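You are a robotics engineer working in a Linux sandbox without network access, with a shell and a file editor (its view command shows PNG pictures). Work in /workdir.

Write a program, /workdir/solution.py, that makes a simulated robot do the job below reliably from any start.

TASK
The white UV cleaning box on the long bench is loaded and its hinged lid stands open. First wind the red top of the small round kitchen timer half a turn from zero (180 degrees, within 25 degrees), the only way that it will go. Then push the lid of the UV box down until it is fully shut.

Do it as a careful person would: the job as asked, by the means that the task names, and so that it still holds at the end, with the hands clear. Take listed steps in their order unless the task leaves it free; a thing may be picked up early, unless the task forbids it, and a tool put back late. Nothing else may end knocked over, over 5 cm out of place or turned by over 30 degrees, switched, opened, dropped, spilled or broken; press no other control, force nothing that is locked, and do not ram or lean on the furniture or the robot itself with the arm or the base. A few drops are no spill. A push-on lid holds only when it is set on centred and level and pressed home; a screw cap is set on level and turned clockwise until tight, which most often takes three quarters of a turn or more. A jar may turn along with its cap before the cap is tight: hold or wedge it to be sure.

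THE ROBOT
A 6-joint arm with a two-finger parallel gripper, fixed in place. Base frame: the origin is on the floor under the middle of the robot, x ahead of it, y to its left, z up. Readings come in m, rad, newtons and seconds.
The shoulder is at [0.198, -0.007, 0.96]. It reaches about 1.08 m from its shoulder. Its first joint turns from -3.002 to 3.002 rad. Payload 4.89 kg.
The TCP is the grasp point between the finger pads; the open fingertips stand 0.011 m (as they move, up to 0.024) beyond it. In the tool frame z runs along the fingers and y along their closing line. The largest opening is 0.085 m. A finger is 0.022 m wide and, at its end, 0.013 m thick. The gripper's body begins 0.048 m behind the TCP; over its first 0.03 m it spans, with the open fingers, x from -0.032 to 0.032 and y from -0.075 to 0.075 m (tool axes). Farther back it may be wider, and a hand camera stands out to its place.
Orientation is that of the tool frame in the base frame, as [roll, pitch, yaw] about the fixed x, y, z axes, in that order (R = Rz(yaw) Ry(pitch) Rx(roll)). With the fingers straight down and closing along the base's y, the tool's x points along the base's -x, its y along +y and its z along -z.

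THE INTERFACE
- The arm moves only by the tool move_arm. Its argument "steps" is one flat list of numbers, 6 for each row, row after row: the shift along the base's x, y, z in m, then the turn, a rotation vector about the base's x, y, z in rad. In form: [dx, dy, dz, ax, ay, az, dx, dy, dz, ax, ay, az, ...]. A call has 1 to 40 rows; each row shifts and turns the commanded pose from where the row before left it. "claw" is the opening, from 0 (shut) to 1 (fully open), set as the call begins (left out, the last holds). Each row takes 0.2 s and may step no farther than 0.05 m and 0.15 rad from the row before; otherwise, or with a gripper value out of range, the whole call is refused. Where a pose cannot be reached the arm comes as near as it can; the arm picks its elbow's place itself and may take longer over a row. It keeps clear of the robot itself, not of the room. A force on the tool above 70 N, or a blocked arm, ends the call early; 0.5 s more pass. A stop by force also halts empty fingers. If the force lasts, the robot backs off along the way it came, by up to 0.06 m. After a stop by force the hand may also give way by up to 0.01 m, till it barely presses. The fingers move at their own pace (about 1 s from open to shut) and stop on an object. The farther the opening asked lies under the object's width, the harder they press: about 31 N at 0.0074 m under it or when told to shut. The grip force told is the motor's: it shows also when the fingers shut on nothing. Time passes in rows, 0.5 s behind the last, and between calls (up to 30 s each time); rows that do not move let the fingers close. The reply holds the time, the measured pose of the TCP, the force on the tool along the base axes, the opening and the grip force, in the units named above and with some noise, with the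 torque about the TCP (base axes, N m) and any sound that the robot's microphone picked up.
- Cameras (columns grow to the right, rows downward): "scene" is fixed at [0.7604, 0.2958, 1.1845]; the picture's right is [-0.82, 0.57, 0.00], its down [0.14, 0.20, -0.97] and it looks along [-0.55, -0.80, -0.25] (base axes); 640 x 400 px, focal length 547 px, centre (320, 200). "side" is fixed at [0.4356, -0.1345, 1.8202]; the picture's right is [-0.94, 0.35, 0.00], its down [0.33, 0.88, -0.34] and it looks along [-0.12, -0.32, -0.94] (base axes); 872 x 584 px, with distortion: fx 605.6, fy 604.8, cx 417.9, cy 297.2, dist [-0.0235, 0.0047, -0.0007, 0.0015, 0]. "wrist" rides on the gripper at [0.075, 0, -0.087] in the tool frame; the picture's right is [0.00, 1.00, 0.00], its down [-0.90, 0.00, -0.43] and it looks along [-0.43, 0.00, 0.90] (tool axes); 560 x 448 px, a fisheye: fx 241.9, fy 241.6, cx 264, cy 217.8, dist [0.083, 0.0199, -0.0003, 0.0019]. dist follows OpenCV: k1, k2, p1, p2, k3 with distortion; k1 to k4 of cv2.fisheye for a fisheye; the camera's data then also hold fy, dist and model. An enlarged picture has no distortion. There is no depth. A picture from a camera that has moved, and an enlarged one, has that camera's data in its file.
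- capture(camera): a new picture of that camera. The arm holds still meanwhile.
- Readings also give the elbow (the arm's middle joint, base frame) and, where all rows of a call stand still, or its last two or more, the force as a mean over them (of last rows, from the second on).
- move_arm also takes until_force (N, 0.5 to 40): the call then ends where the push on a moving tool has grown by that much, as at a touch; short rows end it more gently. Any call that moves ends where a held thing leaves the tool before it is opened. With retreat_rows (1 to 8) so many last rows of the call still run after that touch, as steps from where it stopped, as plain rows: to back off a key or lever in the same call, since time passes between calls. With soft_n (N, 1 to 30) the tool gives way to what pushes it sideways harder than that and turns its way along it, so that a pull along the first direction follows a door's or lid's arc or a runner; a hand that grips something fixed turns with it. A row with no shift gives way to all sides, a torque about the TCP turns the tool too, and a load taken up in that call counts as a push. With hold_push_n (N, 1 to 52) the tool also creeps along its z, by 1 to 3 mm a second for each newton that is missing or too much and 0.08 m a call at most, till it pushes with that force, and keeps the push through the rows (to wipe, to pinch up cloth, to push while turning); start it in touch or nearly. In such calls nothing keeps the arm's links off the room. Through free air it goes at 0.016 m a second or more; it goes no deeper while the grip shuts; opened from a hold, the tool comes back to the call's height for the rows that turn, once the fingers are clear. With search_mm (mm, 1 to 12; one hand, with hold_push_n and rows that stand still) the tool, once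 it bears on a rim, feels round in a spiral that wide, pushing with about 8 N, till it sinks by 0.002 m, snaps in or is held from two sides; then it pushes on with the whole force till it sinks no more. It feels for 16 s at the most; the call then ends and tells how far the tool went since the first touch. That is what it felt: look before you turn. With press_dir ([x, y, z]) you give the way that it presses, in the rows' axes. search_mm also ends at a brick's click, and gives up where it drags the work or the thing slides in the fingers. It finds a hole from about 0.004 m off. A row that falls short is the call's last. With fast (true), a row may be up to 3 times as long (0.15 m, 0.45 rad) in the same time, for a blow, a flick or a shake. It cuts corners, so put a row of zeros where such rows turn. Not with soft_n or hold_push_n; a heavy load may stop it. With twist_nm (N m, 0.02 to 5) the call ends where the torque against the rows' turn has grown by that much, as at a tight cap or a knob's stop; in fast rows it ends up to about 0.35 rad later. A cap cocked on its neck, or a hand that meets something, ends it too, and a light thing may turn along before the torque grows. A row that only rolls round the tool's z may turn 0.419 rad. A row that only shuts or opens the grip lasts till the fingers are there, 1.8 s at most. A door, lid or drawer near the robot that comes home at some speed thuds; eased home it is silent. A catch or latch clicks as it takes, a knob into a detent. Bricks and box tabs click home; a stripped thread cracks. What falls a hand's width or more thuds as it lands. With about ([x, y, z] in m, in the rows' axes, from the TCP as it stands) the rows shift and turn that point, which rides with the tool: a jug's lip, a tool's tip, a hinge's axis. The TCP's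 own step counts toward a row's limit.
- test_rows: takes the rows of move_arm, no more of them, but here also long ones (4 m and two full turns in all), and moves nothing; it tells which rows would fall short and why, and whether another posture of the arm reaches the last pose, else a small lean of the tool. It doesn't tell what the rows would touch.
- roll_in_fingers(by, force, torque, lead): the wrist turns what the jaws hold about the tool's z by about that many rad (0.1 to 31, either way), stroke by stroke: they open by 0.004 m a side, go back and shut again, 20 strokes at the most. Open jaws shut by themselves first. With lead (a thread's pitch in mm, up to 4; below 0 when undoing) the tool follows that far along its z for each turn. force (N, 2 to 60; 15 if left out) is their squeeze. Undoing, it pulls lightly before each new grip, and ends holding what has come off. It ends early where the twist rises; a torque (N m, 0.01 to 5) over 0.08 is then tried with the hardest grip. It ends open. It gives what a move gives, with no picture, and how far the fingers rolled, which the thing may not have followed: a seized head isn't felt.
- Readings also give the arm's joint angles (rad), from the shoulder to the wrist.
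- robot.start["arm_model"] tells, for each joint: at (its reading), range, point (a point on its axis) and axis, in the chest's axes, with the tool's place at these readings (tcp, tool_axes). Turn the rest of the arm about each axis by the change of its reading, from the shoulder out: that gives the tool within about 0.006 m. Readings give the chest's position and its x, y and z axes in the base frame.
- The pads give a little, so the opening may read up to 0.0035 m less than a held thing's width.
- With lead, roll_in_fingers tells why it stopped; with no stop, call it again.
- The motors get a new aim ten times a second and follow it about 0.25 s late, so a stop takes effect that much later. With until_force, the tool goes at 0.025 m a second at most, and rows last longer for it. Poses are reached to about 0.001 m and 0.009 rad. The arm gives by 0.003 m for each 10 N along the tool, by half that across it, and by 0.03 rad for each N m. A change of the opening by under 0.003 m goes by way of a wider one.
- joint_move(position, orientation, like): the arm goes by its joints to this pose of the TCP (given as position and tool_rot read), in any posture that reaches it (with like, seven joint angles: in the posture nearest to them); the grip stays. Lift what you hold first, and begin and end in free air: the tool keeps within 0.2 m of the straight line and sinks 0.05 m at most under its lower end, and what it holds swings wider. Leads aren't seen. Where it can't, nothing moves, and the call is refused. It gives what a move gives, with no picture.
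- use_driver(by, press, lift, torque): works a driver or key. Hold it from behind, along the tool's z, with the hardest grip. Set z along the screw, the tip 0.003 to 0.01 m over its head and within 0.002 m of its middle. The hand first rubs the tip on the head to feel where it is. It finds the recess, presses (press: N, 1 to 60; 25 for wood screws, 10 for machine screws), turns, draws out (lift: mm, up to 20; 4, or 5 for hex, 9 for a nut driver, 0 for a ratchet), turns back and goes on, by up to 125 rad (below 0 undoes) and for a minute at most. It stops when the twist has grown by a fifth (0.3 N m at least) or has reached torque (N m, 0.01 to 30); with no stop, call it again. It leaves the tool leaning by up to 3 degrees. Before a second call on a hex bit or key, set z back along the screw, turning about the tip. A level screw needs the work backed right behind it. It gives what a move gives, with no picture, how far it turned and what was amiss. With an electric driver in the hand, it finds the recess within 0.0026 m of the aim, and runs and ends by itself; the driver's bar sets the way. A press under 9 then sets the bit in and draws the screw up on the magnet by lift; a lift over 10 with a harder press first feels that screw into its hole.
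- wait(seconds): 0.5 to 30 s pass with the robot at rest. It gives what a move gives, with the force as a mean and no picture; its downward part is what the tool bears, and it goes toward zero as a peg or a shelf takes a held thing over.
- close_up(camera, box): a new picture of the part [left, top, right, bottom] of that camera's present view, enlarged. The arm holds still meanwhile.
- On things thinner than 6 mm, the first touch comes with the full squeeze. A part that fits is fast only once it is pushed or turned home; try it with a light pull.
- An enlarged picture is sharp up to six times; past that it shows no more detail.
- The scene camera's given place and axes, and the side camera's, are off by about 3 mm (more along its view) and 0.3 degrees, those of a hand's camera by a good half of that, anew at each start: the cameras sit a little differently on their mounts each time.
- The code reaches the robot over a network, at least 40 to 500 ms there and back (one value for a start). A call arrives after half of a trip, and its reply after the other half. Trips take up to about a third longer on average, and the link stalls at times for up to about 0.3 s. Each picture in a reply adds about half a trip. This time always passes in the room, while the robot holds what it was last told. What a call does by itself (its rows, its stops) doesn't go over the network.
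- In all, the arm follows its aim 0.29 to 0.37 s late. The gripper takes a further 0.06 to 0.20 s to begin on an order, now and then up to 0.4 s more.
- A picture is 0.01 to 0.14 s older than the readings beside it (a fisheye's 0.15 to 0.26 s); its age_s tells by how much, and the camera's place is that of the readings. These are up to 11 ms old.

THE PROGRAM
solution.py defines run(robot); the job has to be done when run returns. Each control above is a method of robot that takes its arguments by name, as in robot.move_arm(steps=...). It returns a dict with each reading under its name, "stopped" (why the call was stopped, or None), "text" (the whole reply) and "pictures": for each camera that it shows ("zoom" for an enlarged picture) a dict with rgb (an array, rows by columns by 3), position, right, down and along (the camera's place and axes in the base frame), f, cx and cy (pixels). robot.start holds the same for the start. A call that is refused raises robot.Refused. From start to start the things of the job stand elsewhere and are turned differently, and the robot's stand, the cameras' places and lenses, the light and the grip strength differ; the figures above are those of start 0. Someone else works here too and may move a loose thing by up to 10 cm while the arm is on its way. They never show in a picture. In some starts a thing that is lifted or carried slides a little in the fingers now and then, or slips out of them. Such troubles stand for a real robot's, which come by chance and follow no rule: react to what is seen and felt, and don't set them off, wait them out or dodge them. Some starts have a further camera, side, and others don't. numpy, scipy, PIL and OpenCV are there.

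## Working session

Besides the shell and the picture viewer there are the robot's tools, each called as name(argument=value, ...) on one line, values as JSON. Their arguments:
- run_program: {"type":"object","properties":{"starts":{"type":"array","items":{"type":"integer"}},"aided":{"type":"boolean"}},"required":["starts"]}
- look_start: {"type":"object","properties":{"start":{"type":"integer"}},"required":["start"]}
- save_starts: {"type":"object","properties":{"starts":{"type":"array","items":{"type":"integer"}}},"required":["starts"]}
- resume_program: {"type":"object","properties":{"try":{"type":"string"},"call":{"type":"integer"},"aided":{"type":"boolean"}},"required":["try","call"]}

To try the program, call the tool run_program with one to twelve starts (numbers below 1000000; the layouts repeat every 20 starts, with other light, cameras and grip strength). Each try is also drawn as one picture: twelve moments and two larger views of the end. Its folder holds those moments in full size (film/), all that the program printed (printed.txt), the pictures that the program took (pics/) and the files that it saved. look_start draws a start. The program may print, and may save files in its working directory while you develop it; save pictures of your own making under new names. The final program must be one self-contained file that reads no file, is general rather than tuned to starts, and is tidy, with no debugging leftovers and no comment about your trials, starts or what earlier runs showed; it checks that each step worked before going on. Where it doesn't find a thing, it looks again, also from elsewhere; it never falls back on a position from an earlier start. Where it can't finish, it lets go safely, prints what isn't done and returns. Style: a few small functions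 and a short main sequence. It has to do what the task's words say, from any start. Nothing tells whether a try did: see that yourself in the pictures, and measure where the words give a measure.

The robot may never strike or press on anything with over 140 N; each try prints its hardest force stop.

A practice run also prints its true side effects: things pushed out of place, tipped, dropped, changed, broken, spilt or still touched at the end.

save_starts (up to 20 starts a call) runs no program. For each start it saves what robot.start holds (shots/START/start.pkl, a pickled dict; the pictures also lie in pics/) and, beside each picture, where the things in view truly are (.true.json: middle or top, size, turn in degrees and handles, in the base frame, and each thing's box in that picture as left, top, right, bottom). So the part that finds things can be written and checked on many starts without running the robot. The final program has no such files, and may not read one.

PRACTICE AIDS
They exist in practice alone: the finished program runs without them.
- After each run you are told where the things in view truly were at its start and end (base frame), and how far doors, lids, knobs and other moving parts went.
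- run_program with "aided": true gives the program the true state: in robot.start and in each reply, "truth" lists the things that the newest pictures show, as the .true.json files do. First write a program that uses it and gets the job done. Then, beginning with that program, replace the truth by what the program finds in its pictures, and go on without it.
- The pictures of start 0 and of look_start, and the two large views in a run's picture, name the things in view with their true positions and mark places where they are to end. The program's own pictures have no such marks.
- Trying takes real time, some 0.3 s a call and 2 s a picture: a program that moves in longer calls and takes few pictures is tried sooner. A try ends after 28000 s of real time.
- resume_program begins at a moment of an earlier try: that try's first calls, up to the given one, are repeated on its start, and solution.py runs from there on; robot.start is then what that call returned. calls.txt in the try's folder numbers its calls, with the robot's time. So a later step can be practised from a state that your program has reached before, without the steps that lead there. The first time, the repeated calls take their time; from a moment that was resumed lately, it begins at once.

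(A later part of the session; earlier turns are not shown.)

View /workdir/m_scene0.png

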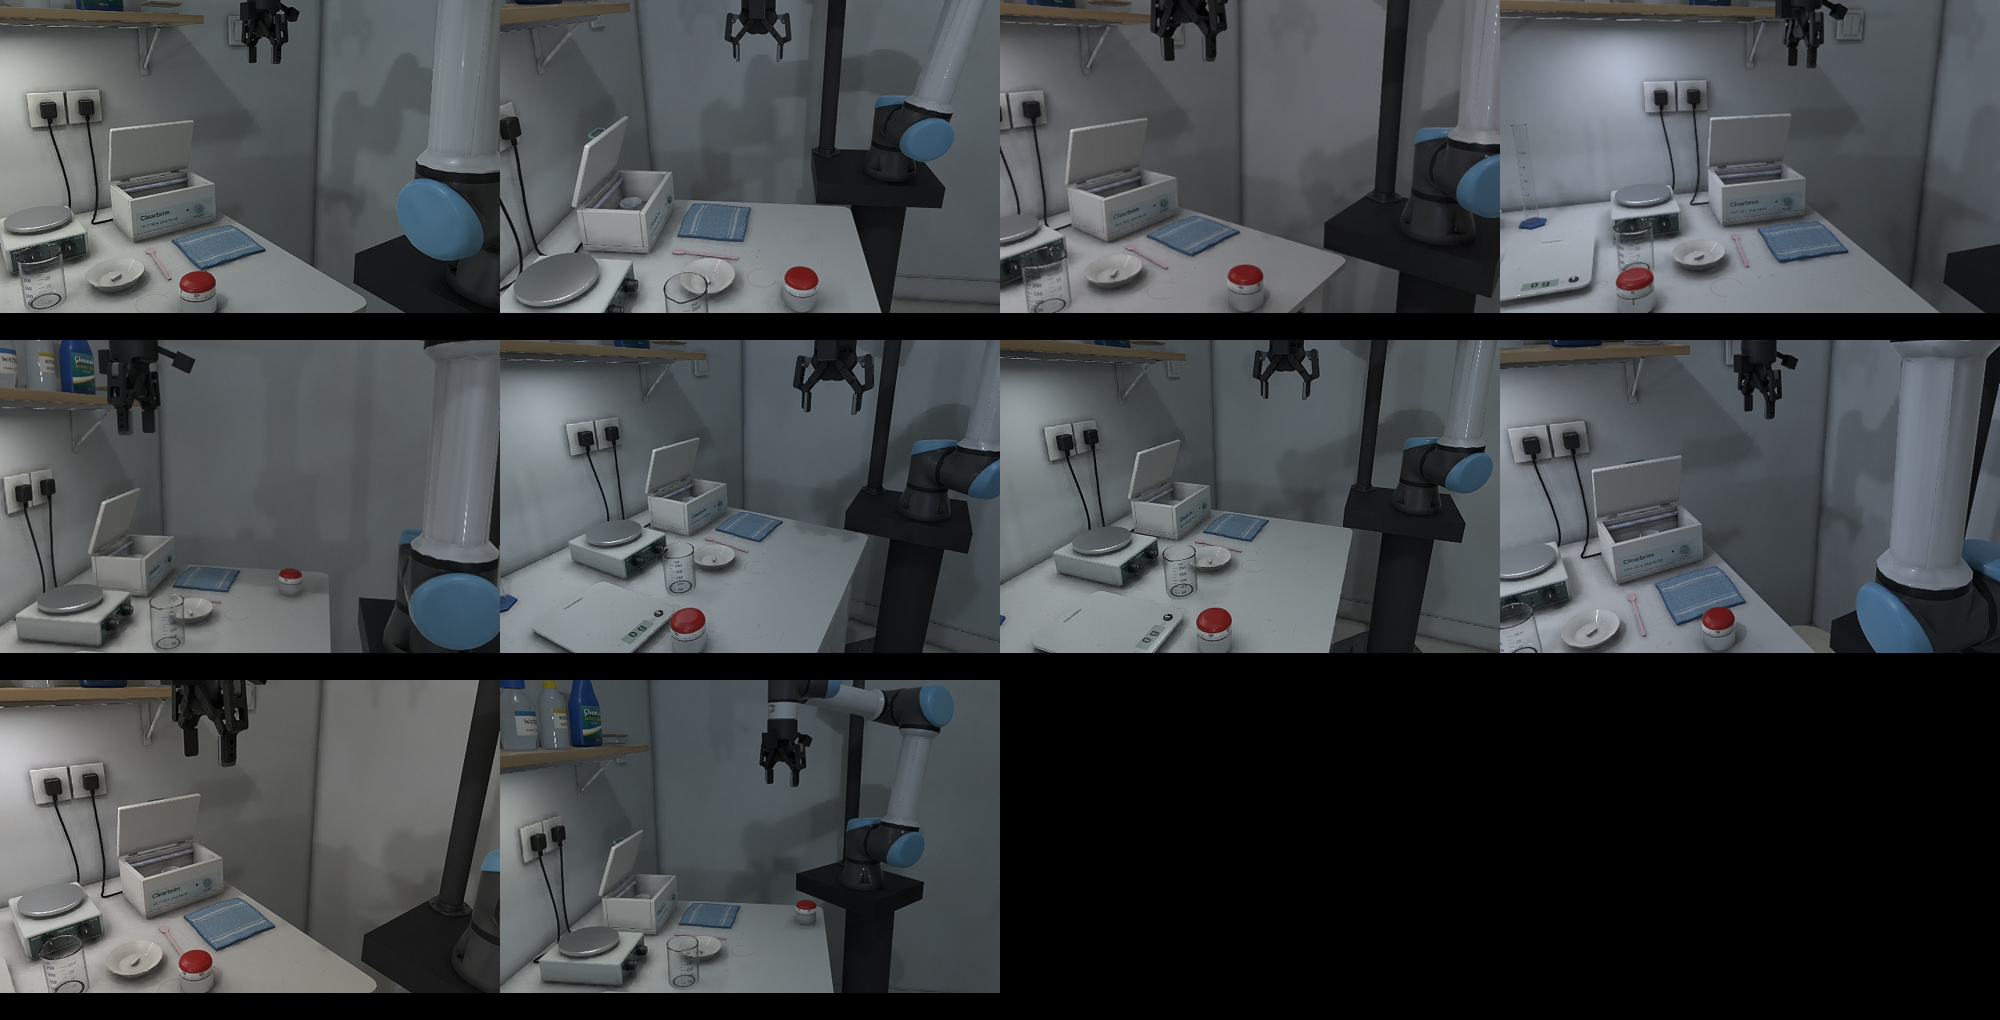

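View /workdir/m_scene1.png

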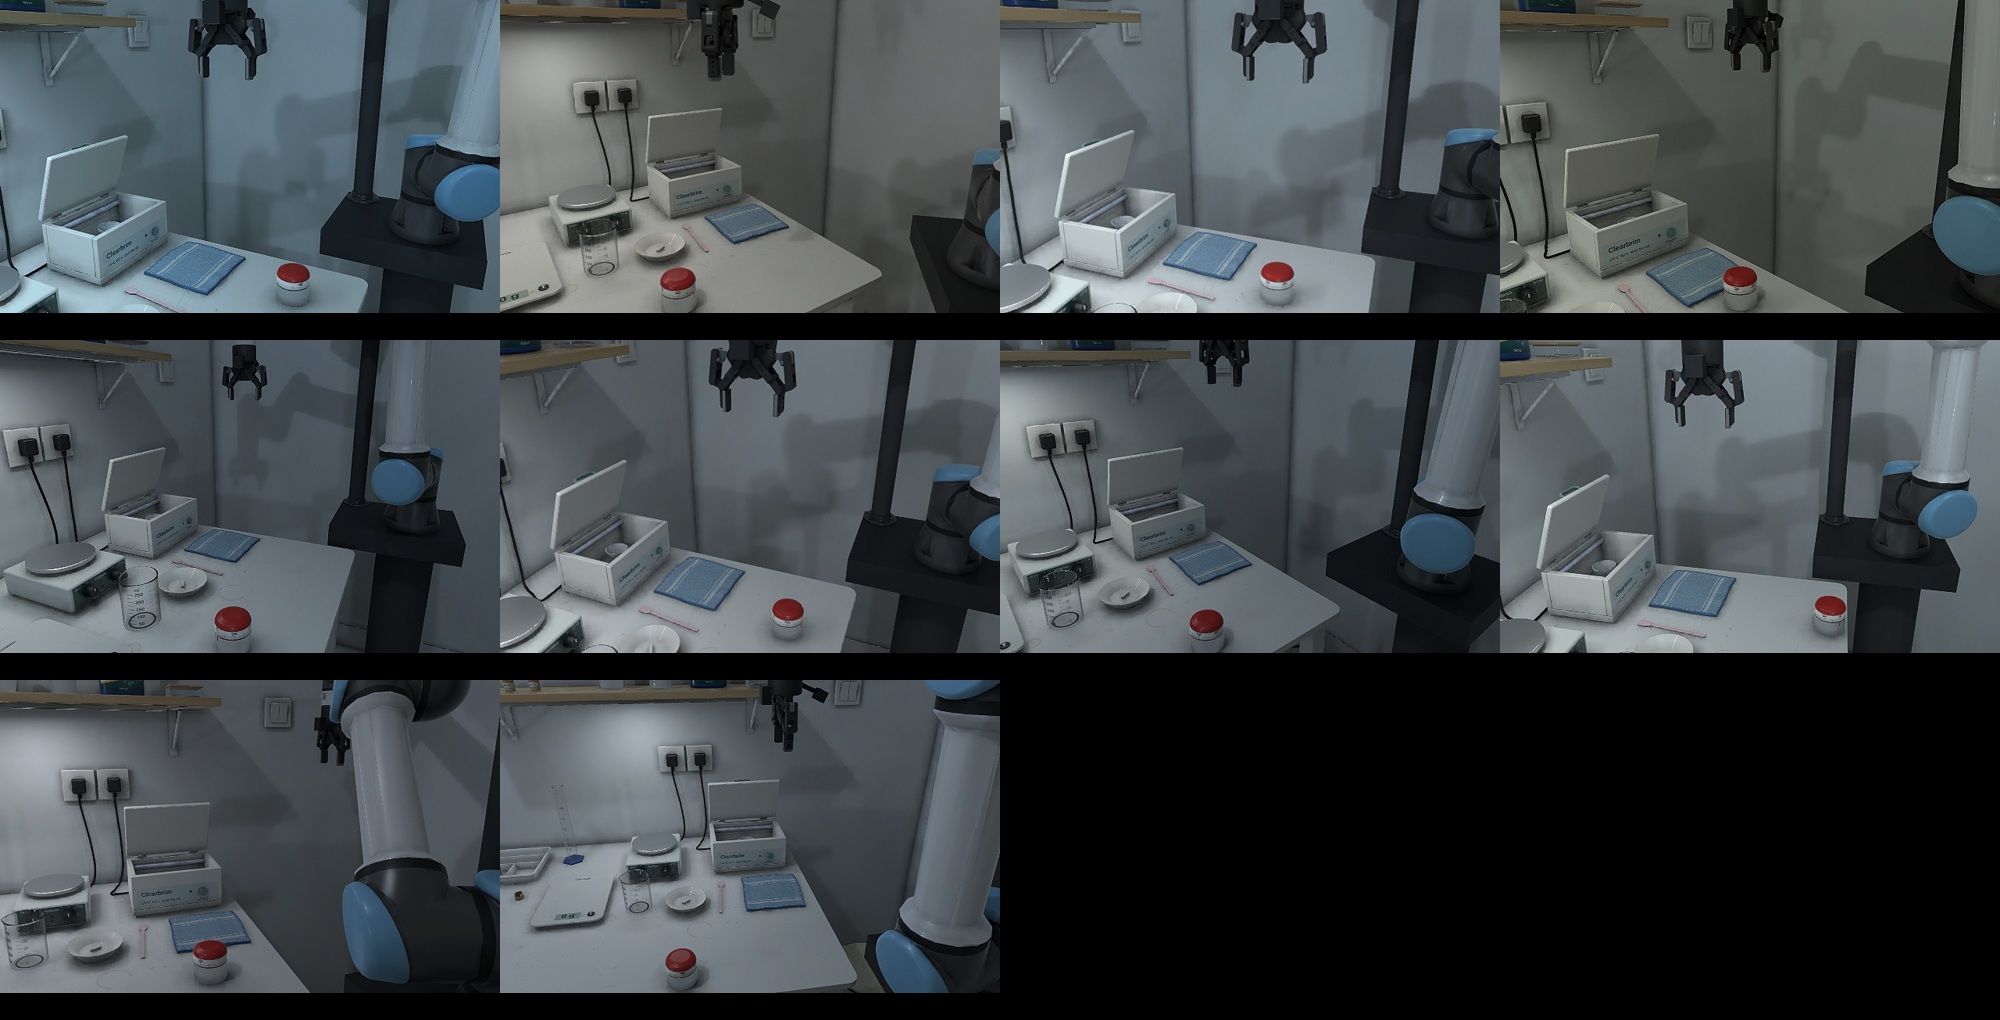

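View /workdir/m_side0.png

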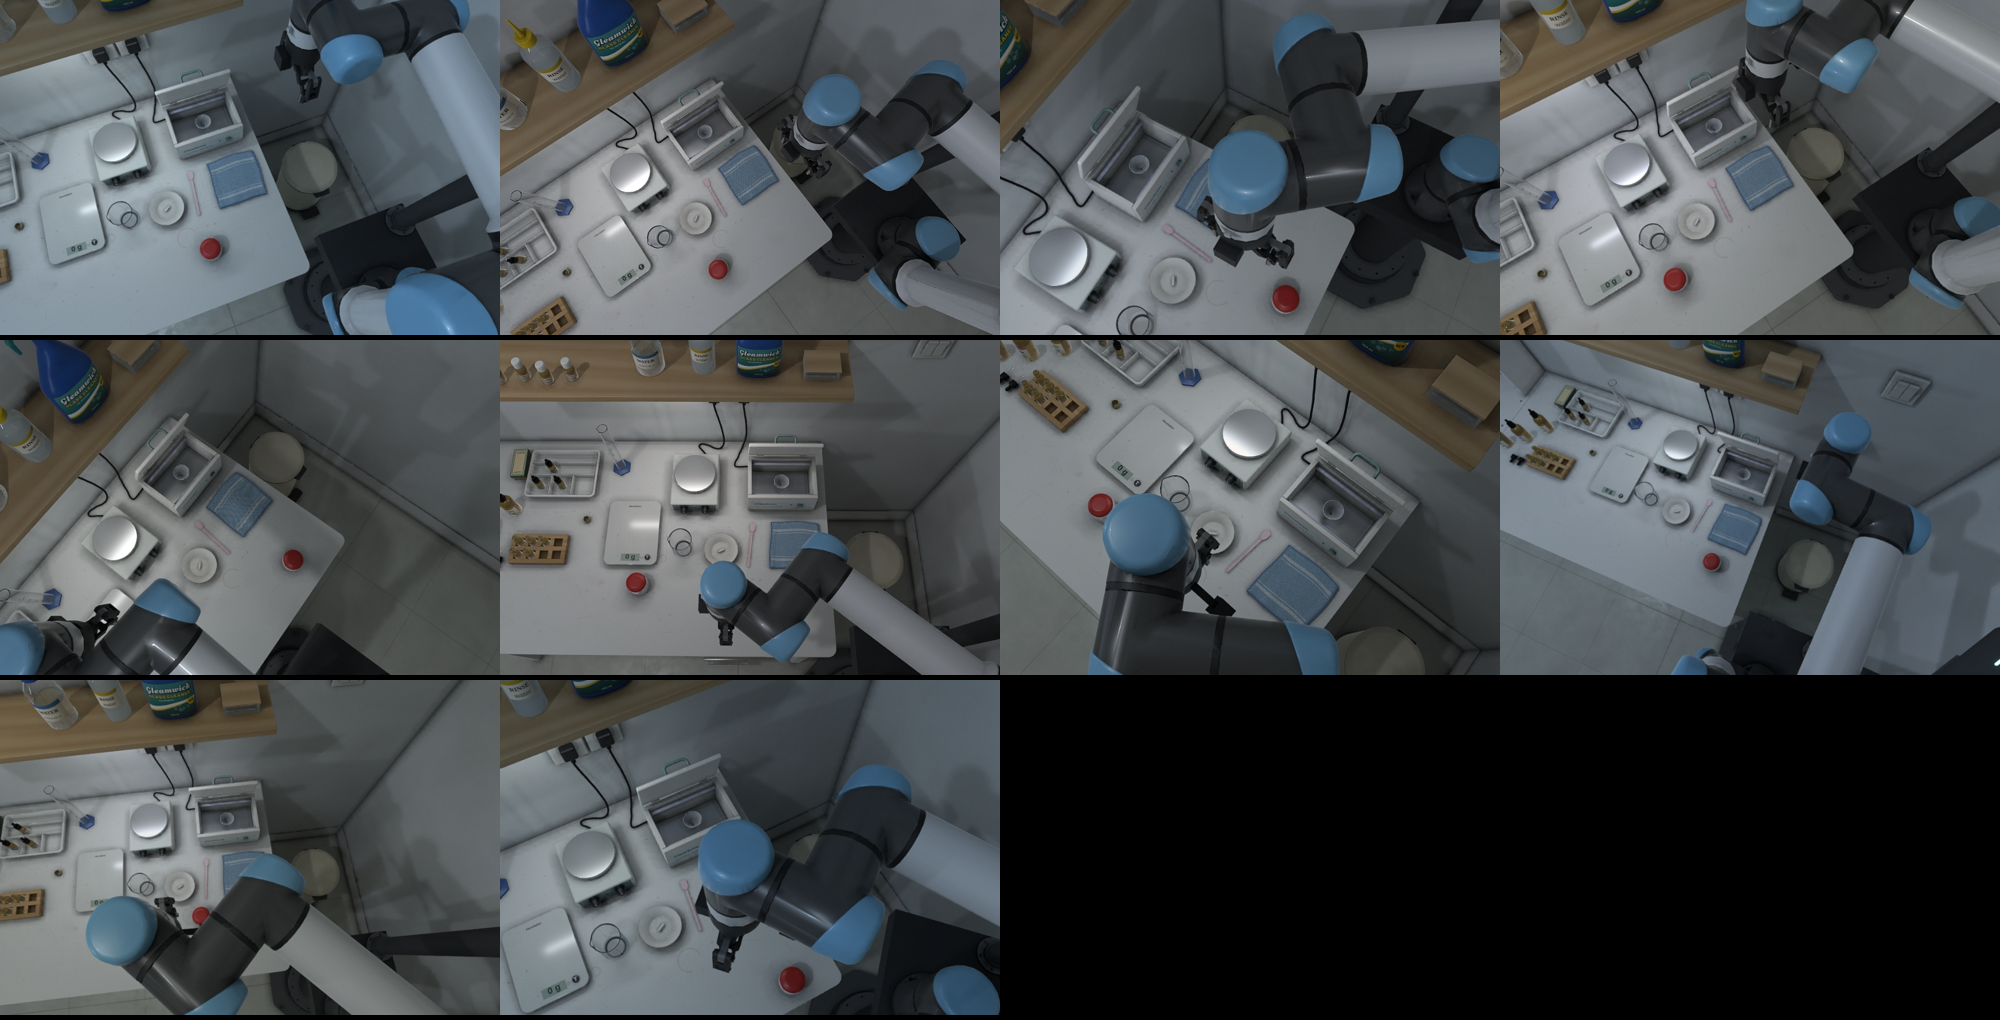

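View /workdir/m_wrist0.png

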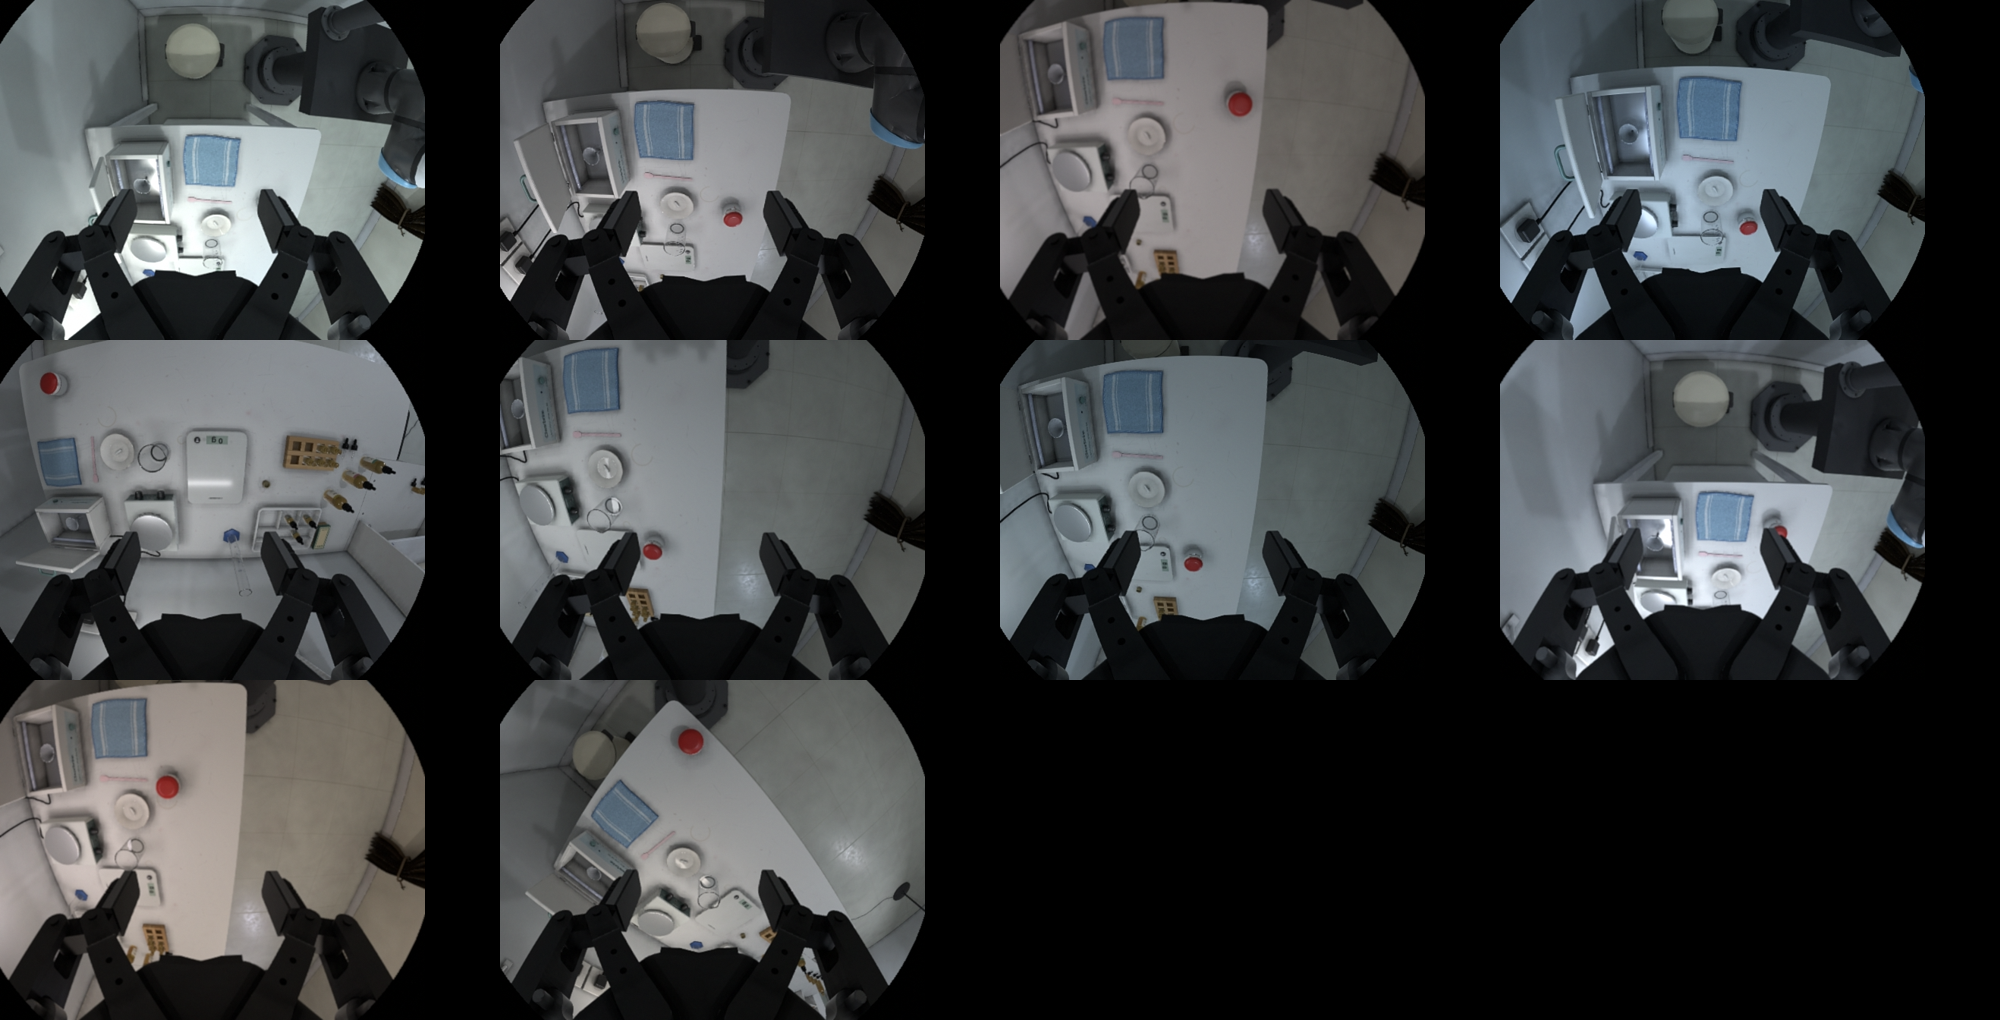

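```bash
cd /workdir && python3 - <<'E'
import json,glob
for i in range(20):
    T={}
    for f in glob.glob(f'shots/{i}/pics/*.true.json'):
        for t in json.load(open(f))['things']: T[t['name']]=t
    for n in ['kitchen timer','lab beaker','trinket dish','kitchen scale','UV box plug','wash bottle','water bottle']:
        if n in T: print(i,{k:v for k,v in T[n].items() if k!='box'})
E
cat > solution.py <<'E'
import numpy as np
def proj(p,X):
    d=np.array(X)-p['position']
    return p['cx']+p['f']*(d@p['right'])/(d@p['along']), p['cy']+p['f']*(d@p['down'])/(d@p['along'])
def run(robot):
    T={t['name']:t for t in robot.start['truth']} if isinstance(robot.start['truth'],list) else robot.start['truth']
    print(robot.start['truth'])
    print([m for m in dir(robot) if not m.startswith('_')])
    for cam in ['scene','side']:
        p=robot.start['pictures'][cam]
        for X,r in [(np.array(T['dial']['centre'])-[0,0,.015],45),(np.array(T['UV box lid']['centre'])-[0,-0.03,.05],110)]:
            u,v=proj(p,X)
            try:
                o=robot.close_up(camera=cam,box=[int(u-r),int(v-r),int(u+r),int(v+r)])
                print(o['text'],{k:(v if k!='rgb' else v.shape) for k,v in o['pictures']['zoom'].items()})
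            except robot.Refused as e: print('ref',e)
E
```

```text
2 {'name': 'kitchen timer', 'centre': [0.47, -0.205, 0.772], 'size': [0.062, 0.062, 0.034], 'yaw': -126.0, 'tilt': 0, 'foot_top_z': [0.755, 0.789]}
2 {'name': 'trinket dish', 'centre': [0.56, -0.455, 0.767], 'size': [0.11, 0.11, 0.024], 'yaw': 180.0, 'tilt': 0, 'foot_top_z': [0.755, 0.779]}
3 {'name': 'UV box plug', 'centre': [0.54, -0.806, 1.045], 'size': [0.036, 0.04, 0.043], 'yaw': 180.0, 'tilt': 90, 'foot_top_z': [1.025, 1.065]}
3 {'name': 'wash bottle', 'centre': [0.64, -0.72, 1.341], 'size': [0.058, 0.058, 0.142], 'yaw': 180.0, 'tilt': 0, 'foot_top_z': [1.27, 1.412]}
4 {'name': 'lab beaker', 'centre': [0.565, -0.015, 0.802], 'size': [0.075, 0.071, 0.095], 'yaw': -90.0, 'tilt': 0, 'foot_top_z': [0.755, 0.85]}
4 {'name': 'kitchen scale', 'centre': [0.615, 0.15, 0.764], 'size': [0.17, 0.22, 0.018], 'yaw': -90.0, 'tilt': 0, 'foot_top_z': [0.755, 0.773]}
4 {'name': 'wash bottle', 'centre': [0.87, -0.11, 1.341], 'size': [0.058, 0.058, 0.142], 'yaw': -90.0, 'tilt': 0, 'foot_top_z': [1.27, 1.412]}
4 {'name': 'water bottle', 'centre': [0.87, 0.02, 1.338], 'size': [0.07, 0.07, 0.136], 'yaw': -90.0, 'tilt': 0, 'foot_top_z': [1.27, 1.406]}
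6 {'name': 'trinket dish', 'centre': [0.56, -0.505, 0.767], 'size': [0.11, 0.11, 0.024], 'yaw': 180.0, 'tilt': 0, 'foot_top_z': [0.755, 0.779]}
8 {'name': 'kitchen timer', 'centre': [0.489, -0.338, 0.772], 'size': [0.062, 0.062, 0.034], 'yaw': -130.0, 'tilt': 0, 'foot_top_z': [0.755, 0.789]}
9 {'name': 'kitchen timer', 'centre': [0.367, 0.033, 0.772], 'size': [0.062, 0.062, 0.034], 'yaw': 32.0, 'tilt': 0, 'foot_top_z': [0.755, 0.789]}
10 {'name': 'kitchen timer', 'centre': [0.388, -0.202, 0.772], 'size': [0.062, 0.062, 0.034], 'yaw': -103.0, 'tilt': 0, 'foot_top_z': [0.755, 0.789]}
11 {'name': 'kitchen timer', 'centre': [0.616, 0.162, 0.772], 'size': [0.062, 0.062, 0.034], 'yaw': -100.0, 'tilt': 0, 'foot_top_z': [0.755, 0.789]}
11 {'name': 'lab beaker', 'centre': [0.813, 0.085, 0.802], 'size': [0.075, 0.071, 0.095], 'yaw': -135.0, 'tilt': 0, 'foot_top_z': [0.755, 0.85]}
11 {'name': 'trinket dish', 'centre': [0.718, 0.004, 0.767], 'size': [0.11, 0.11, 0.024], 'yaw': -135.0, 'tilt': 0, 'foot_top_z': [0.755, 0.779]}
12 {'name': 'kitchen timer', 'centre': [0.423, -0.347, 0.772], 'size': [0.062, 0.062, 0.034], 'yaw': 11.0, 'tilt': 0, 'foot_top_z': [0.755, 0.789]}
15 {'name': 'kitchen timer', 'centre': [0.403, -0.29, 0.772], 'size': [0.062, 0.062, 0.034], 'yaw': 165.0, 'tilt': 0, 'foot_top_z': [0.755, 0.789]}
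17 {'name': 'trinket dish', 'centre': [0.56, -0.455, 0.767], 'size': [0.11, 0.11, 0.024], 'yaw': 180.0, 'tilt': 0, 'foot_top_z': [0.755, 0.779]}
17 {'name': 'wash bottle', 'centre': [0.59, -0.77, 1.341], 'size': [0.058, 0.058, 0.142], 'yaw': 180.0, 'tilt': 0, 'foot_top_z': [1.27, 1.412]}
19 {'name': 'UV box plug', 'centre': [0.49, -0.856, 1.045], 'size': [0.036, 0.04, 0.043], 'yaw': -180.0, 'tilt': 90, 'foot_top_z': [1.025, 1.065]}
19 {'name': 'wash bottle', 'centre': [0.59, -0.77, 1.341], 'size': [0.058, 0.058, 0.142], 'yaw': 180.0, 'tilt': 0, 'foot_top_z': [1.27, 1.412]}
```

run_program(starts=[1], aided=true)

```text
start 1: the program ran to its end; ended at 1 s after 4 calls; force stops 0; side effects: none; picture: runs/002_start1/film.png
truly, at the start (base frame, m): dial middle [0.592, -0.275, 0.803], turned to 0.0 degrees (shut 0.0, open 355.0); UV box lid middle [0.365, -0.73, 0.937], turned to 70.0 degrees (shut 0.0, open 100.0); cotton bud middle [0.306, -0.736, 1.275], turned 179.0 degrees; cotton bud middle [0.305, -0.743, 1.275], turned 180.0 degrees; cotton bud box middle [0.305, -0.76, 1.283], turned 180.0 degrees; cotton bud box lid middle [0.305, -0.76, 1.298], turned 180.0 degrees; blue wiping cloth middle [0.322, -0.478, 0.758]; UV box start button middle [0.305, -0.596, 0.804], slid to -0.0 (shut 0.0, open 0.003)
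truly, at the end (base frame, m): dial middle [0.592, -0.275, 0.803], turned to 0.0 degrees (shut 0.0, open 355.0); UV box lid middle [0.365, -0.73, 0.937], turned to 70.0 degrees (shut 0.0, open 100.0); cotton bud middle [0.306, -0.736, 1.275], turned 179.0 degrees; cotton bud middle [0.305, -0.743, 1.275], turned 180.0 degrees; cotton bud box middle [0.305, -0.76, 1.283], turned 180.0 degrees; cotton bud box lid middle [0.305, -0.76, 1.298], turned 180.0 degrees; blue wiping cloth middle [0.322, -0.478, 0.758]; UV box start button middle [0.305, -0.596, 0.804], slid to -0.0 (shut 0.0, open 0.003)
truly, parts that move: dial turns from 0 (shut) to 355 (open) degrees: 0 at the start, 0 to 0 on the way, 0 at the end; UV box lid turns from 0 (shut) to 100 (open) degrees: 70 at the start, 70 to 70 on the way, 70 at the end; UV box start button slides from 0 (shut) to 3 (open) mm: -0 at the start, -0 to -0 on the way, -0 at the end
[{'name': 'dial', 'centre': [0.592, -0.275, 0.803], 'moves': 'turns', 'axis': [0.0, 0.0, -1.0], 'pivot': [0.592, -0.275, 0.794], 'now': 0.0, 'shut_open': [0.0, 355.0]}, {'name': 'UV box lid', 'centre': [0.365, -0.73, 0.937], 'handles': [[0.365, -0.741, 0.999]], 'moves': 'turns', 'axis': [1.0, 0.0, 0.0], 'pivot': [0.365, -0.752, 0.862], 'now': 70.0, 'shut_open': [0.0, 100.0]}, {'name': 'cotton bud', 'centre': [0.306, -0.736, 1.275], 'size': [0.072, 0.005, 0.005], 'yaw': 179.0, 'tilt': 0, 'foot_top_z': [1.273, 1.278]}, {'name': 'cotton bud', 'centre': [0.305, -0.743, 1.275], 'size': [0.072, 0.005, 0.005], 'yaw': 180.0, 'tilt': 0, 'foot_top_z': [1.273, 1.278]}, {'name': 'cotton bud box', 'centre': [0.305, -0.76, 1.283], 'size': [0.084, 0.064, 0.026], 'yaw': 180.0, 'tilt': 0, 'foot_top_z': [1.27, 1.296]}, {'name': 'cotton bud box lid', 'centre': [0.305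, -0.76, 1.298], 'size': [0.086, 0.066, 0.009], 'yaw': 180.0, 'tilt': 0, 'foot_top_z': [1.293, 1.302]}, {'name': 'blue wiping cloth', 'centre': [0.322, -0.478, 0.758], 'corners': [[0.399, -0.557, 0.758], [0.406, -0.4, 0.759], [0.249, -0.395, 0.759], [0.241, -0.552, 0.758]], 'top_z': 0.761}, {'name': 'UV box start button', 'centre': [0.305, -0.596, 0.804], 'handles': [[0.305, -0.593, 0.804]], 'moves': 'slides', 'axis': [0.0, -1.0, 0.0], 'now': -0.0, 'shut_open': [0.0, 0.003]}]
['Refused', 'start']
ref 413 is not a number from 0 to 400
1.82 times; it has an f, cx and cy of its own {'position': array([ 1.2052, -0.3175,  1.2851]), 'right': array([-0.087 ,  0.9962,  0.    ]), 'down': array([ 0.3642,  0.0318, -0.9308]), 'along': array([-0.9272, -0.081 , -0.3656]), 'f': 949.7, 'cx': 581.8, 'cy': 149.1, 'age_s': 0.059, 'rgb': (400, 640, 3)}
6.41 times; it has an f, cx and cy of its own {'position': array([ 0.5026, -0.2891,  1.8615]), 'right': array([-0.8088,  0.588 ,  0.    ]), 'down': array([ 0.5712,  0.7856, -0.2378]), 'along': array([-0.1399, -0.1924, -0.9713]), 'f': 3571.2, 'cx': 661.4, 'cy': -814.5, 'age_s': 0.053, 'rgb': (583, 872, 3)}
2.63 times; it has an f, cx and cy of its own {'position': array([ 0.5026, -0.2891,  1.8615]), 'right': array([-0.8088,  0.588 ,  0.    ]), 'down': array([ 0.5712,  0.7856, -0.2378]), 'along': array([-0.1399, -0.1924, -0.9713]), 'f': 1468.9, 'cx': 621.7, 'cy': 533.5, 'age_s': 0.047, 'rgb': (583, 872, 3)}
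```

```bash
cd /workdir && ls -R runs/002_start1 | head -40; cat runs/002_start1/calls.txt
```

```text
runs/002_start1:
calls.txt
film
film.png
pics
printed.txt
solution.py

runs/002_start1/film:
00_0s.png
01_0s.png
02_0s.png
03_0s.png
04_0s.png
05_0s.png
06_1s.png
07_1s.png
08_1s.png
09_1s.png
10_1s.png
11_1s.png

runs/002_start1/pics:
000_scene.json
000_scene.png
000_side.json
000_side.png
000_wrist.json
000_wrist.png
001_zoom.json
001_zoom.png
002_zoom.json
002_zoom.png
003_zoom.json
003_zoom.png
1 0.3 s close_up
2 0.5 s close_up
3 0.8 s close_up
```

View /workdir/runs/002_start1/pics/001_zoom.png

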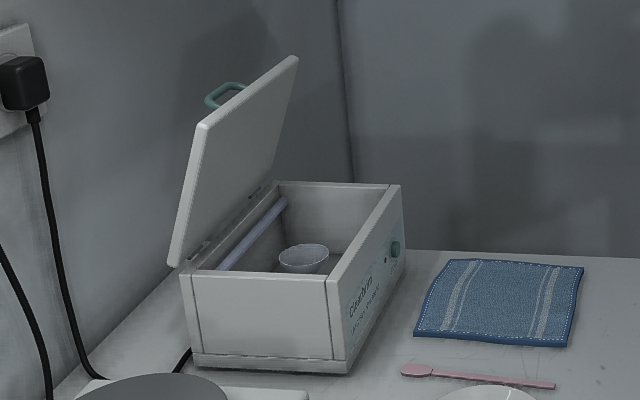

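View /workdir/runs/002_start1/pics/002_zoom.png

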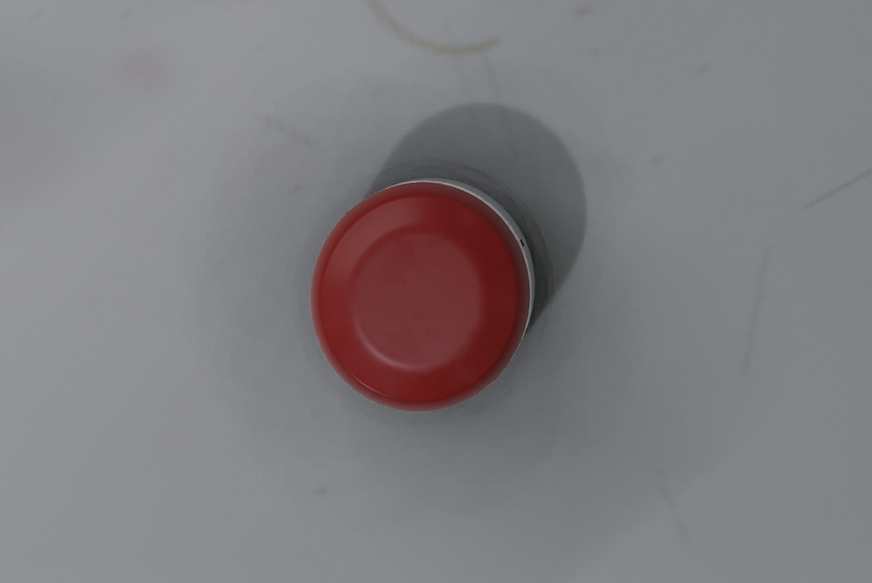

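View /workdir/runs/002_start1/pics/003_zoom.png

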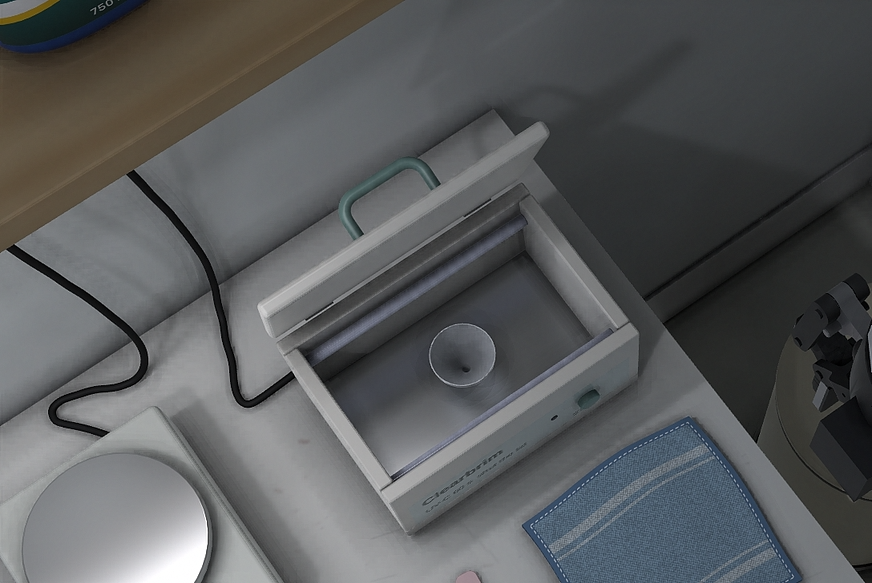

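```bash
cd /workdir && cat > helpers_txt.py <<'E'
import numpy as np, cv2
from scipy.spatial.transform import Rotation as Rot
np.set_printoptions(precision=4,suppress=True,linewidth=200)
def proj(p,X):
    d=np.array(X)-p['position']
    return p['cx']+p['f']*(d@p['right'])/(d@p['along']), p['cy']+p['f']*(d@p['down'])/(d@p['along'])
def down(yaw,tilt=0):
    return Rot.from_euler('z',yaw)*Rot.from_euler('y',tilt)*Rot.from_euler('x',np.pi)
class Arm:
    def __init__(s,robot): s.r=robot; s.o=robot.start
    @property
    def p(s): return np.array(s.o['position'])
    @property
    def R(s): return Rot.from_euler('xyz',s.o['tool_rot'])
    def rows(s,rows,tag='',**k):
        s.o=s.r.move_arm(steps=[float(x) for x in np.ravel(rows)],**k)
        o=s.o
        print(tag,'t',o['time'],'p',o['position'],'rot',o['tool_rot'],'F',o['force'],'T',o['wrist_torque'],'op',o['opening'],o['grasp_force'],'j',o['joint angles'][-1],o['stopped'],list(o.get('pictures',{})),[l for l in o['text'].split('\n') if l.split(':')[0] not in ('time','position','tool_rot','force','wrist_torque','opening','grasp_force','joint angles','elbow','chest position','chest axes')])
        return o
    def go(s,p,R=None,step=.04,**k):
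        d=np.array(p)-s.p; a=(R*s.R.inv()).as_rotvec() if R is not None else np.zeros(3)
        n=int(max(1,np.ceil(np.linalg.norm(d)/step),np.ceil(np.linalg.norm(a)/.14)))
        return s.rows([np.r_[d,a]/n]*n,**k)
def truth(o,name):
    for t in o.get('truth',[]):
        if t['name']==name: return t
def zoom(robot,cam,X,r):
    p=robot.start['pictures'][cam]; u,v=proj(p,X); h,w=p['rgb'].shape[:2]
    return robot.close_up(camera=cam,box=[int(max(0,u-r*1.6)),int(max(0,v-r)),int(min(w,u+r*1.6)),int(min(h,v+r))])
E
cat helpers_txt.py > solution.py; cat >> solution.py <<'E'
def run(robot):
    a=Arm(robot)
    c=np.array(truth(robot.start,'dial')['centre'])
    zoom(robot,'scene',c-[0,0,.015],36)
    R=down(np.pi)
    a.go(c+[0,0,.15],R,tag='above')
    robot.capture(camera='wrist')
    a.go(c+[0,0,.06],R,tag='above')
    robot.capture(camera='wrist')
    a.go(c+[0,0,.006],R,tag='at',step=.02)
    robot.capture(camera='wrist')
    a.rows([[0]*6]*6,claw=0,tag='grip')
    robot.capture(camera='wrist')
    zoom(robot,'scene',c-[0,0,.015],36)
    for i in range(6):
        a.rows([[0,0,0,0,0,-np.pi/6/5]]*5,tag='turn')
        o=zoom(robot,'scene',c-[0,0,.015],36)
        print(truth(o,'dial'),truth(o,'kitchen timer'))
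    robot.capture(camera='wrist')
    a.rows([[0]*6]*6,claw=1,tag='open')
    a.go(c+[0,0,.15],tag='above')
    for i in range(2):
        robot.wait(seconds=20)
        o=zoom(robot,'scene',c-[0,0,.015],36)
        print(truth(o,'dial'),truth(o,'kitchen timer'))
E
```

```text
(no output)
```

run_program(starts=[8], aided=true)

```text
start 8: the program ran to its end; ended at 67 s after 29 calls; force stops 0; side effects: none; picture: runs/003_start8/film.png
truly, at the start (base frame, m): dial middle [0.489, -0.338, 0.803], turned to 0.0 degrees (shut 0.0, open 355.0); UV box lid middle [0.365, -0.73, 0.937], turned to 70.0 degrees (shut 0.0, open 100.0); kitchen timer middle [0.489, -0.338, 0.772], turned -130.0 degrees
truly, at the end (base frame, m): dial middle [0.49, -0.337, 0.803], turned to 164.9 degrees (shut 0.0, open 355.0); UV box lid middle [0.365, -0.73, 0.937], turned to 70.0 degrees (shut 0.0, open 100.0); kitchen timer middle [0.49, -0.337, 0.772], turned -141.0 degrees; white stir bar middle [0.56, -0.455, 0.767], turned -150.0 degrees; trinket dish middle [0.56, -0.455, 0.767], turned 180.0 degrees; pink mixing spatula middle [0.465, -0.478, 0.757], turned -96.0 degrees; lab beaker middle [0.685, -0.465, 0.802], turned -180.0 degrees; blue wiping cloth middle [0.322, -0.478, 0.758]; stir knob middle [0.615, -0.586, 0.788], turned to 0.0 degrees (shut 0.0, open 180.0); UV box start button middle [0.305, -0.596, 0.804], slid to -0.0 (shut 0.0, open 0.003); heat knob middle [0.685, -0.586, 0.788], turned to 0.0 degrees (shut 0.0, open 180.0); small funnel middle [0.365, -0.675, 0.8], turned 180.0 degrees; UV box middle [0.365, -0.675, 0.807], turned -180.0 degrees; warming stirrer middle [0.65, -0.69, 0.793], turned -180.0 degrees; kitchen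 scale middle [0.85, -0.515, 0.764], turned 180.0 degrees
truly, parts that move: dial turns from 0 (shut) to 355 (open) degrees: 0 at the start, 0 to 169.6 on the way, 164.9 at the end; UV box lid turns from 0 (shut) to 100 (open) degrees: 70 at the start, 70 to 70 on the way, 70 at the end; stir knob turns from 0 (shut) to 180 (open) degrees: 0 at the start, 0 to 0 on the way, 0 at the end; UV box start button slides from 0 (shut) to 3 (open) mm: -0 at the start, -0 to -0 on the way, -0 at the end; heat knob turns from 0 (shut) to 180 (open) degrees: 0 at the start, 0 to 0 on the way, 0 at the end; kitchen scale tare button slides from 0 (shut) to 2 (open) mm: -0 at the start, -0 to -0 on the way, -0 at the end
.03, 0.01] op 0.0614 25.5 j 1.18 None [] ["joints allow a turn about the tool's z of: [1.745, -4.189]"]
{'name': 'dial', 'centre': [0.49, -0.337, 0.803], 'moves': 'turns', 'axis': [0.0, 0.0, -1.0], 'pivot': [0.49, -0.337, 0.794], 'now': 114.3, 'shut_open': [0.0, 355.0]} {'name': 'kitchen timer', 'centre': [0.49, -0.337, 0.772], 'size': [0.062, 0.062, 0.034], 'yaw': -136.0, 'tilt': 0, 'foot_top_z': [0.755, 0.789]}
turn t 18.2 p [0.4904, -0.337, 0.81] rot [-3.141, 0.003, 0.525] F [-0.2, -0.4, 5.0] T [0.09, 0.0, 0.0] op 0.0614 25.6 j 1.707 None [] ["joints allow a turn about the tool's z of: [1.222, -4.712]"]
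{'name': 'dial', 'centre': [0.49, -0.337, 0.803], 'moves': 'turns', 'axis': [0.0, 0.0, -1.0], 'pivot': [0.49, -0.337, 0.794], 'now': 141.6, 'shut_open': [0.0, 355.0]} {'name': 'kitchen timer', 'centre': [0.49, -0.337, 0.772], 'size': [0.062, 0.062, 0.034], 'yaw': -139.0, 'tilt': 0, 'foot_top_z': [0.755, 0.789]}
turn t 20.2 p [0.4906, -0.3366, 0.81] rot [3.141, 0.002, -0.001] F [1.1, -0.1, 5.6] T [0.01, -0.05, 0.0] op 0.0614 25.7 j 2.232 None [] ["joints allow a turn about the tool's z of: [0.698, -5.236]"]
{'name': 'dial', 'centre': [0.49, -0.337, 0.803], 'moves': 'turns', 'axis': [0.0, 0.0, -1.0], 'pivot': [0.49, -0.337, 0.794], 'now': 169.6, 'shut_open': [0.0, 355.0]} {'name': 'kitchen timer', 'centre': [0.49, -0.337, 0.772], 'size': [0.062, 0.062, 0.034], 'yaw': -141.0, 'tilt': 0, 'foot_top_z': [0.755, 0.789]}
open t 23.3 p [0.4906, -0.3366, 0.81] rot [3.141, 0.002, -0.001] F [-0.2, 0.4, -0.2] T [0.01, -0.01, 0.02] op 0.0851 0.0 j 2.232 None [] ['mean force: [-0.07, 0.08, 0.23]', "joints allow a turn about the tool's z of: [0.698, -5.236]"]
above t 24.9 p [0.4882, -0.3377, 0.9523] rot [3.14, 0.0, -0.001] F [-0.5, 0.3, -0.7] T [0.01, 0.01, -0.03] op 0.0851 0.0 j 2.227 None [] ["joints allow a turn about the tool's z of: [0.698, -5.236]"]
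{'name': 'dial', 'centre': [0.49, -0.337, 0.803], 'moves': 'turns', 'axis': [0.0, 0.0, -1.0], 'pivot': [0.49, -0.337, 0.794], 'now': 167.0, 'shut_open': [0.0, 355.0]} {'name': 'kitchen timer', 'centre': [0.49, -0.337, 0.772], 'size': [0.062, 0.062, 0.034], 'yaw': -141.0, 'tilt': 0, 'foot_top_z': [0.755, 0.789]}
{'name': 'dial', 'centre': [0.49, -0.337, 0.803], 'moves': 'turns', 'axis': [0.0, 0.0, -1.0], 'pivot': [0.49, -0.337, 0.794], 'now': 164.9, 'shut_open': [0.0, 355.0]} {'name': 'kitchen timer', 'centre': [0.49, -0.337, 0.772], 'size': [0.062, 0.062, 0.034], 'yaw': -141.0, 'tilt': 0, 'foot_top_z': [0.755, 0.789]}
```

```bash
cd /workdir && cut -c1-230 runs/003_start8/printed.txt | grep -v "^{" ; grep -o "'now': [0-9.]*\|'yaw': [-0-9.]*" runs/003_start8/printed.txt | tr '\n' ' '; ls runs/003_start8/pics/*.png | tr '\n' ' '
cat > mont.py <<'E'
import sys
from PIL import Image
out=sys.argv[1]; cols=int(sys.argv[2]); W=int(sys.argv[3]); fs=sys.argv[4:]
ims=[Image.open(f).convert('RGB') for f in fs]
ims=[i.resize((W,int(i.height*W/i.width)),Image.LANCZOS) for i in ims]
H=max(i.height for i in ims)
m=Image.new('RGB',(W*cols,H*((len(ims)+cols-1)//cols)))
for k,i in enumerate(ims): m.paste(i,((k%cols)*W,(k//cols)*H))
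m.save(out)
E
python3 mont.py m1.png 3 560 runs/003_start8/pics/*wrist.png; python3 mont.py m2.png 3 520 $(ls runs/003_start8/pics/*zoom.png | head -9)
```

```text
above t 2.4 p [0.4888, -0.3381, 0.9538] rot [3.14, 0.0, 3.141] F [0.0, 0.2, 0.2] T [0.01, -0.02, 0.0] op 0.0853 0.2 j -0.916 None [] ["joints allow a turn about the tool's z of: [3.84, -2.094]"]
above t 3.9 p [0.488, -0.3393, 0.8624] rot [3.14, 0.0, 3.141] F [0.9, 0.2, -0.3] T [-0.02, 0.0, 0.03] op 0.0853 0.1 j -0.918 None [] ["joints allow a turn about the tool's z of: [3.84, -2.094]"]
at t 5.5 p [0.4888, -0.3374, 0.8098] rot [-3.141, 0.0, 3.141] F [0.5, -0.3, -0.5] T [0.04, 0.02, 0.02] op 0.0853 0.0 j -0.915 None [] ["joints allow a turn about the tool's z of: [3.84, -2.094]"]
grip t 8.2 p [0.4888, -0.3374, 0.8099] rot [-3.141, 0.0, 3.141] F [0.1, -0.4, -0.5] T [0.0, 0.0, -0.02] op 0.0614 25.6 j -0.915 None [] ['mean force: [-0.01, -0.08, 0.18]', "joints allow a turn about the tool's z of: [3.84, -2.094
turn t 10.4 p [0.4895, -0.3362, 0.81] rot [3.142, 0.002, 2.622] F [-1.3, 1.3, 6.1] T [0.03, 0.05, 0.01] op 0.0614 25.5 j -0.393 None [] ["joints allow a turn about the tool's z of: [3.316, -2.618]"]
turn t 12.3 p [0.4897, -0.336, 0.81] rot [3.141, 0.002, 2.094] F [-1.7, 0.2, 2.4] T [0.01, 0.01, -0.02] op 0.0614 25.5 j 0.136 None [] ["joints allow a turn about the tool's z of: [2.793, -3.142]"]
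turn t 14.3 p [0.4905, -0.3361, 0.8101] rot [3.141, 0.002, 1.572] F [-1.6, 0.5, 5.9] T [0.03, 0.0, 0.04] op 0.0614 25.5 j 0.658 None [] ["joints allow a turn about the tool's z of: [2.269, -3.665]"]
turn t 16.2 p [0.4908, -0.3362, 0.8101] rot [-3.141, 0.002, 1.051] F [-0.9, 0.5, 5.8] T [0.0, 0.03, 0.01] op 0.0614 25.5 j 1.18 None [] ["joints allow a turn about the tool's z of: [1.745, -4.189]"]
turn t 18.2 p [0.4904, -0.337, 0.81] rot [-3.141, 0.003, 0.525] F [-0.2, -0.4, 5.0] T [0.09, 0.0, 0.0] op 0.0614 25.6 j 1.707 None [] ["joints allow a turn about the tool's z of: [1.222, -4.712]"]
turn t 20.2 p [0.4906, -0.3366, 0.81] rot [3.141, 0.002, -0.001] F [1.1, -0.1, 5.6] T [0.01, -0.05, 0.0] op 0.0614 25.7 j 2.232 None [] ["joints allow a turn about the tool's z of: [0.698, -5.236]"]
open t 23.3 p [0.4906, -0.3366, 0.81] rot [3.141, 0.002, -0.001] F [-0.2, 0.4, -0.2] T [0.01, -0.01, 0.02] op 0.0851 0.0 j 2.232 None [] ['mean force: [-0.07, 0.08, 0.23]', "joints allow a turn about the tool's z of: [0.698, -5.23
above t 24.9 p [0.4882, -0.3377, 0.9523] rot [3.14, 0.0, -0.001] F [-0.5, 0.3, -0.7] T [0.01, 0.01, -0.03] op 0.0851 0.0 j 2.227 None [] ["joints allow a turn about the tool's z of: [0.698, -5.236]"]
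'now': 25.2 'yaw': -135.0 'now': 55.4 'yaw': -135.0 'now': 84.5 'yaw': -136.0 'now': 114.3 'yaw': -136.0 'now': 141.6 'yaw': -139.0 'now': 169.6 'yaw': -141.0 'now': 167.0 'yaw': -141.0 'now': 164.9 'yaw': -141.0 runs/003_start8/pics/000_scene.png runs/003_start8/pics/000_side.png runs/003_start8/pics/000_wrist.png runs/003_start8/pics/001_zoom.png runs/003_start8/pics/003_wrist.png runs/003_start8/pics/005_wrist.png runs/003_start8/pics/008_wrist.png runs/003_start8/pics/010_wrist.png runs/003_start8/pics/011_zoom.png runs/003_start8/pics/013_zoom.png runs/003_start8/pics/016_zoom.png runs/003_start8/pics/018_zoom.png runs/003_start8/pics/020_zoom.png runs/003_start8/pics/023_zoom.png runs/003_start8/pics/025_zoom.png runs/003_start8/pics/026_wrist.png runs/003_start8/pics/032_zoom.png runs/003_start8/pics/035_zoom.png 
```

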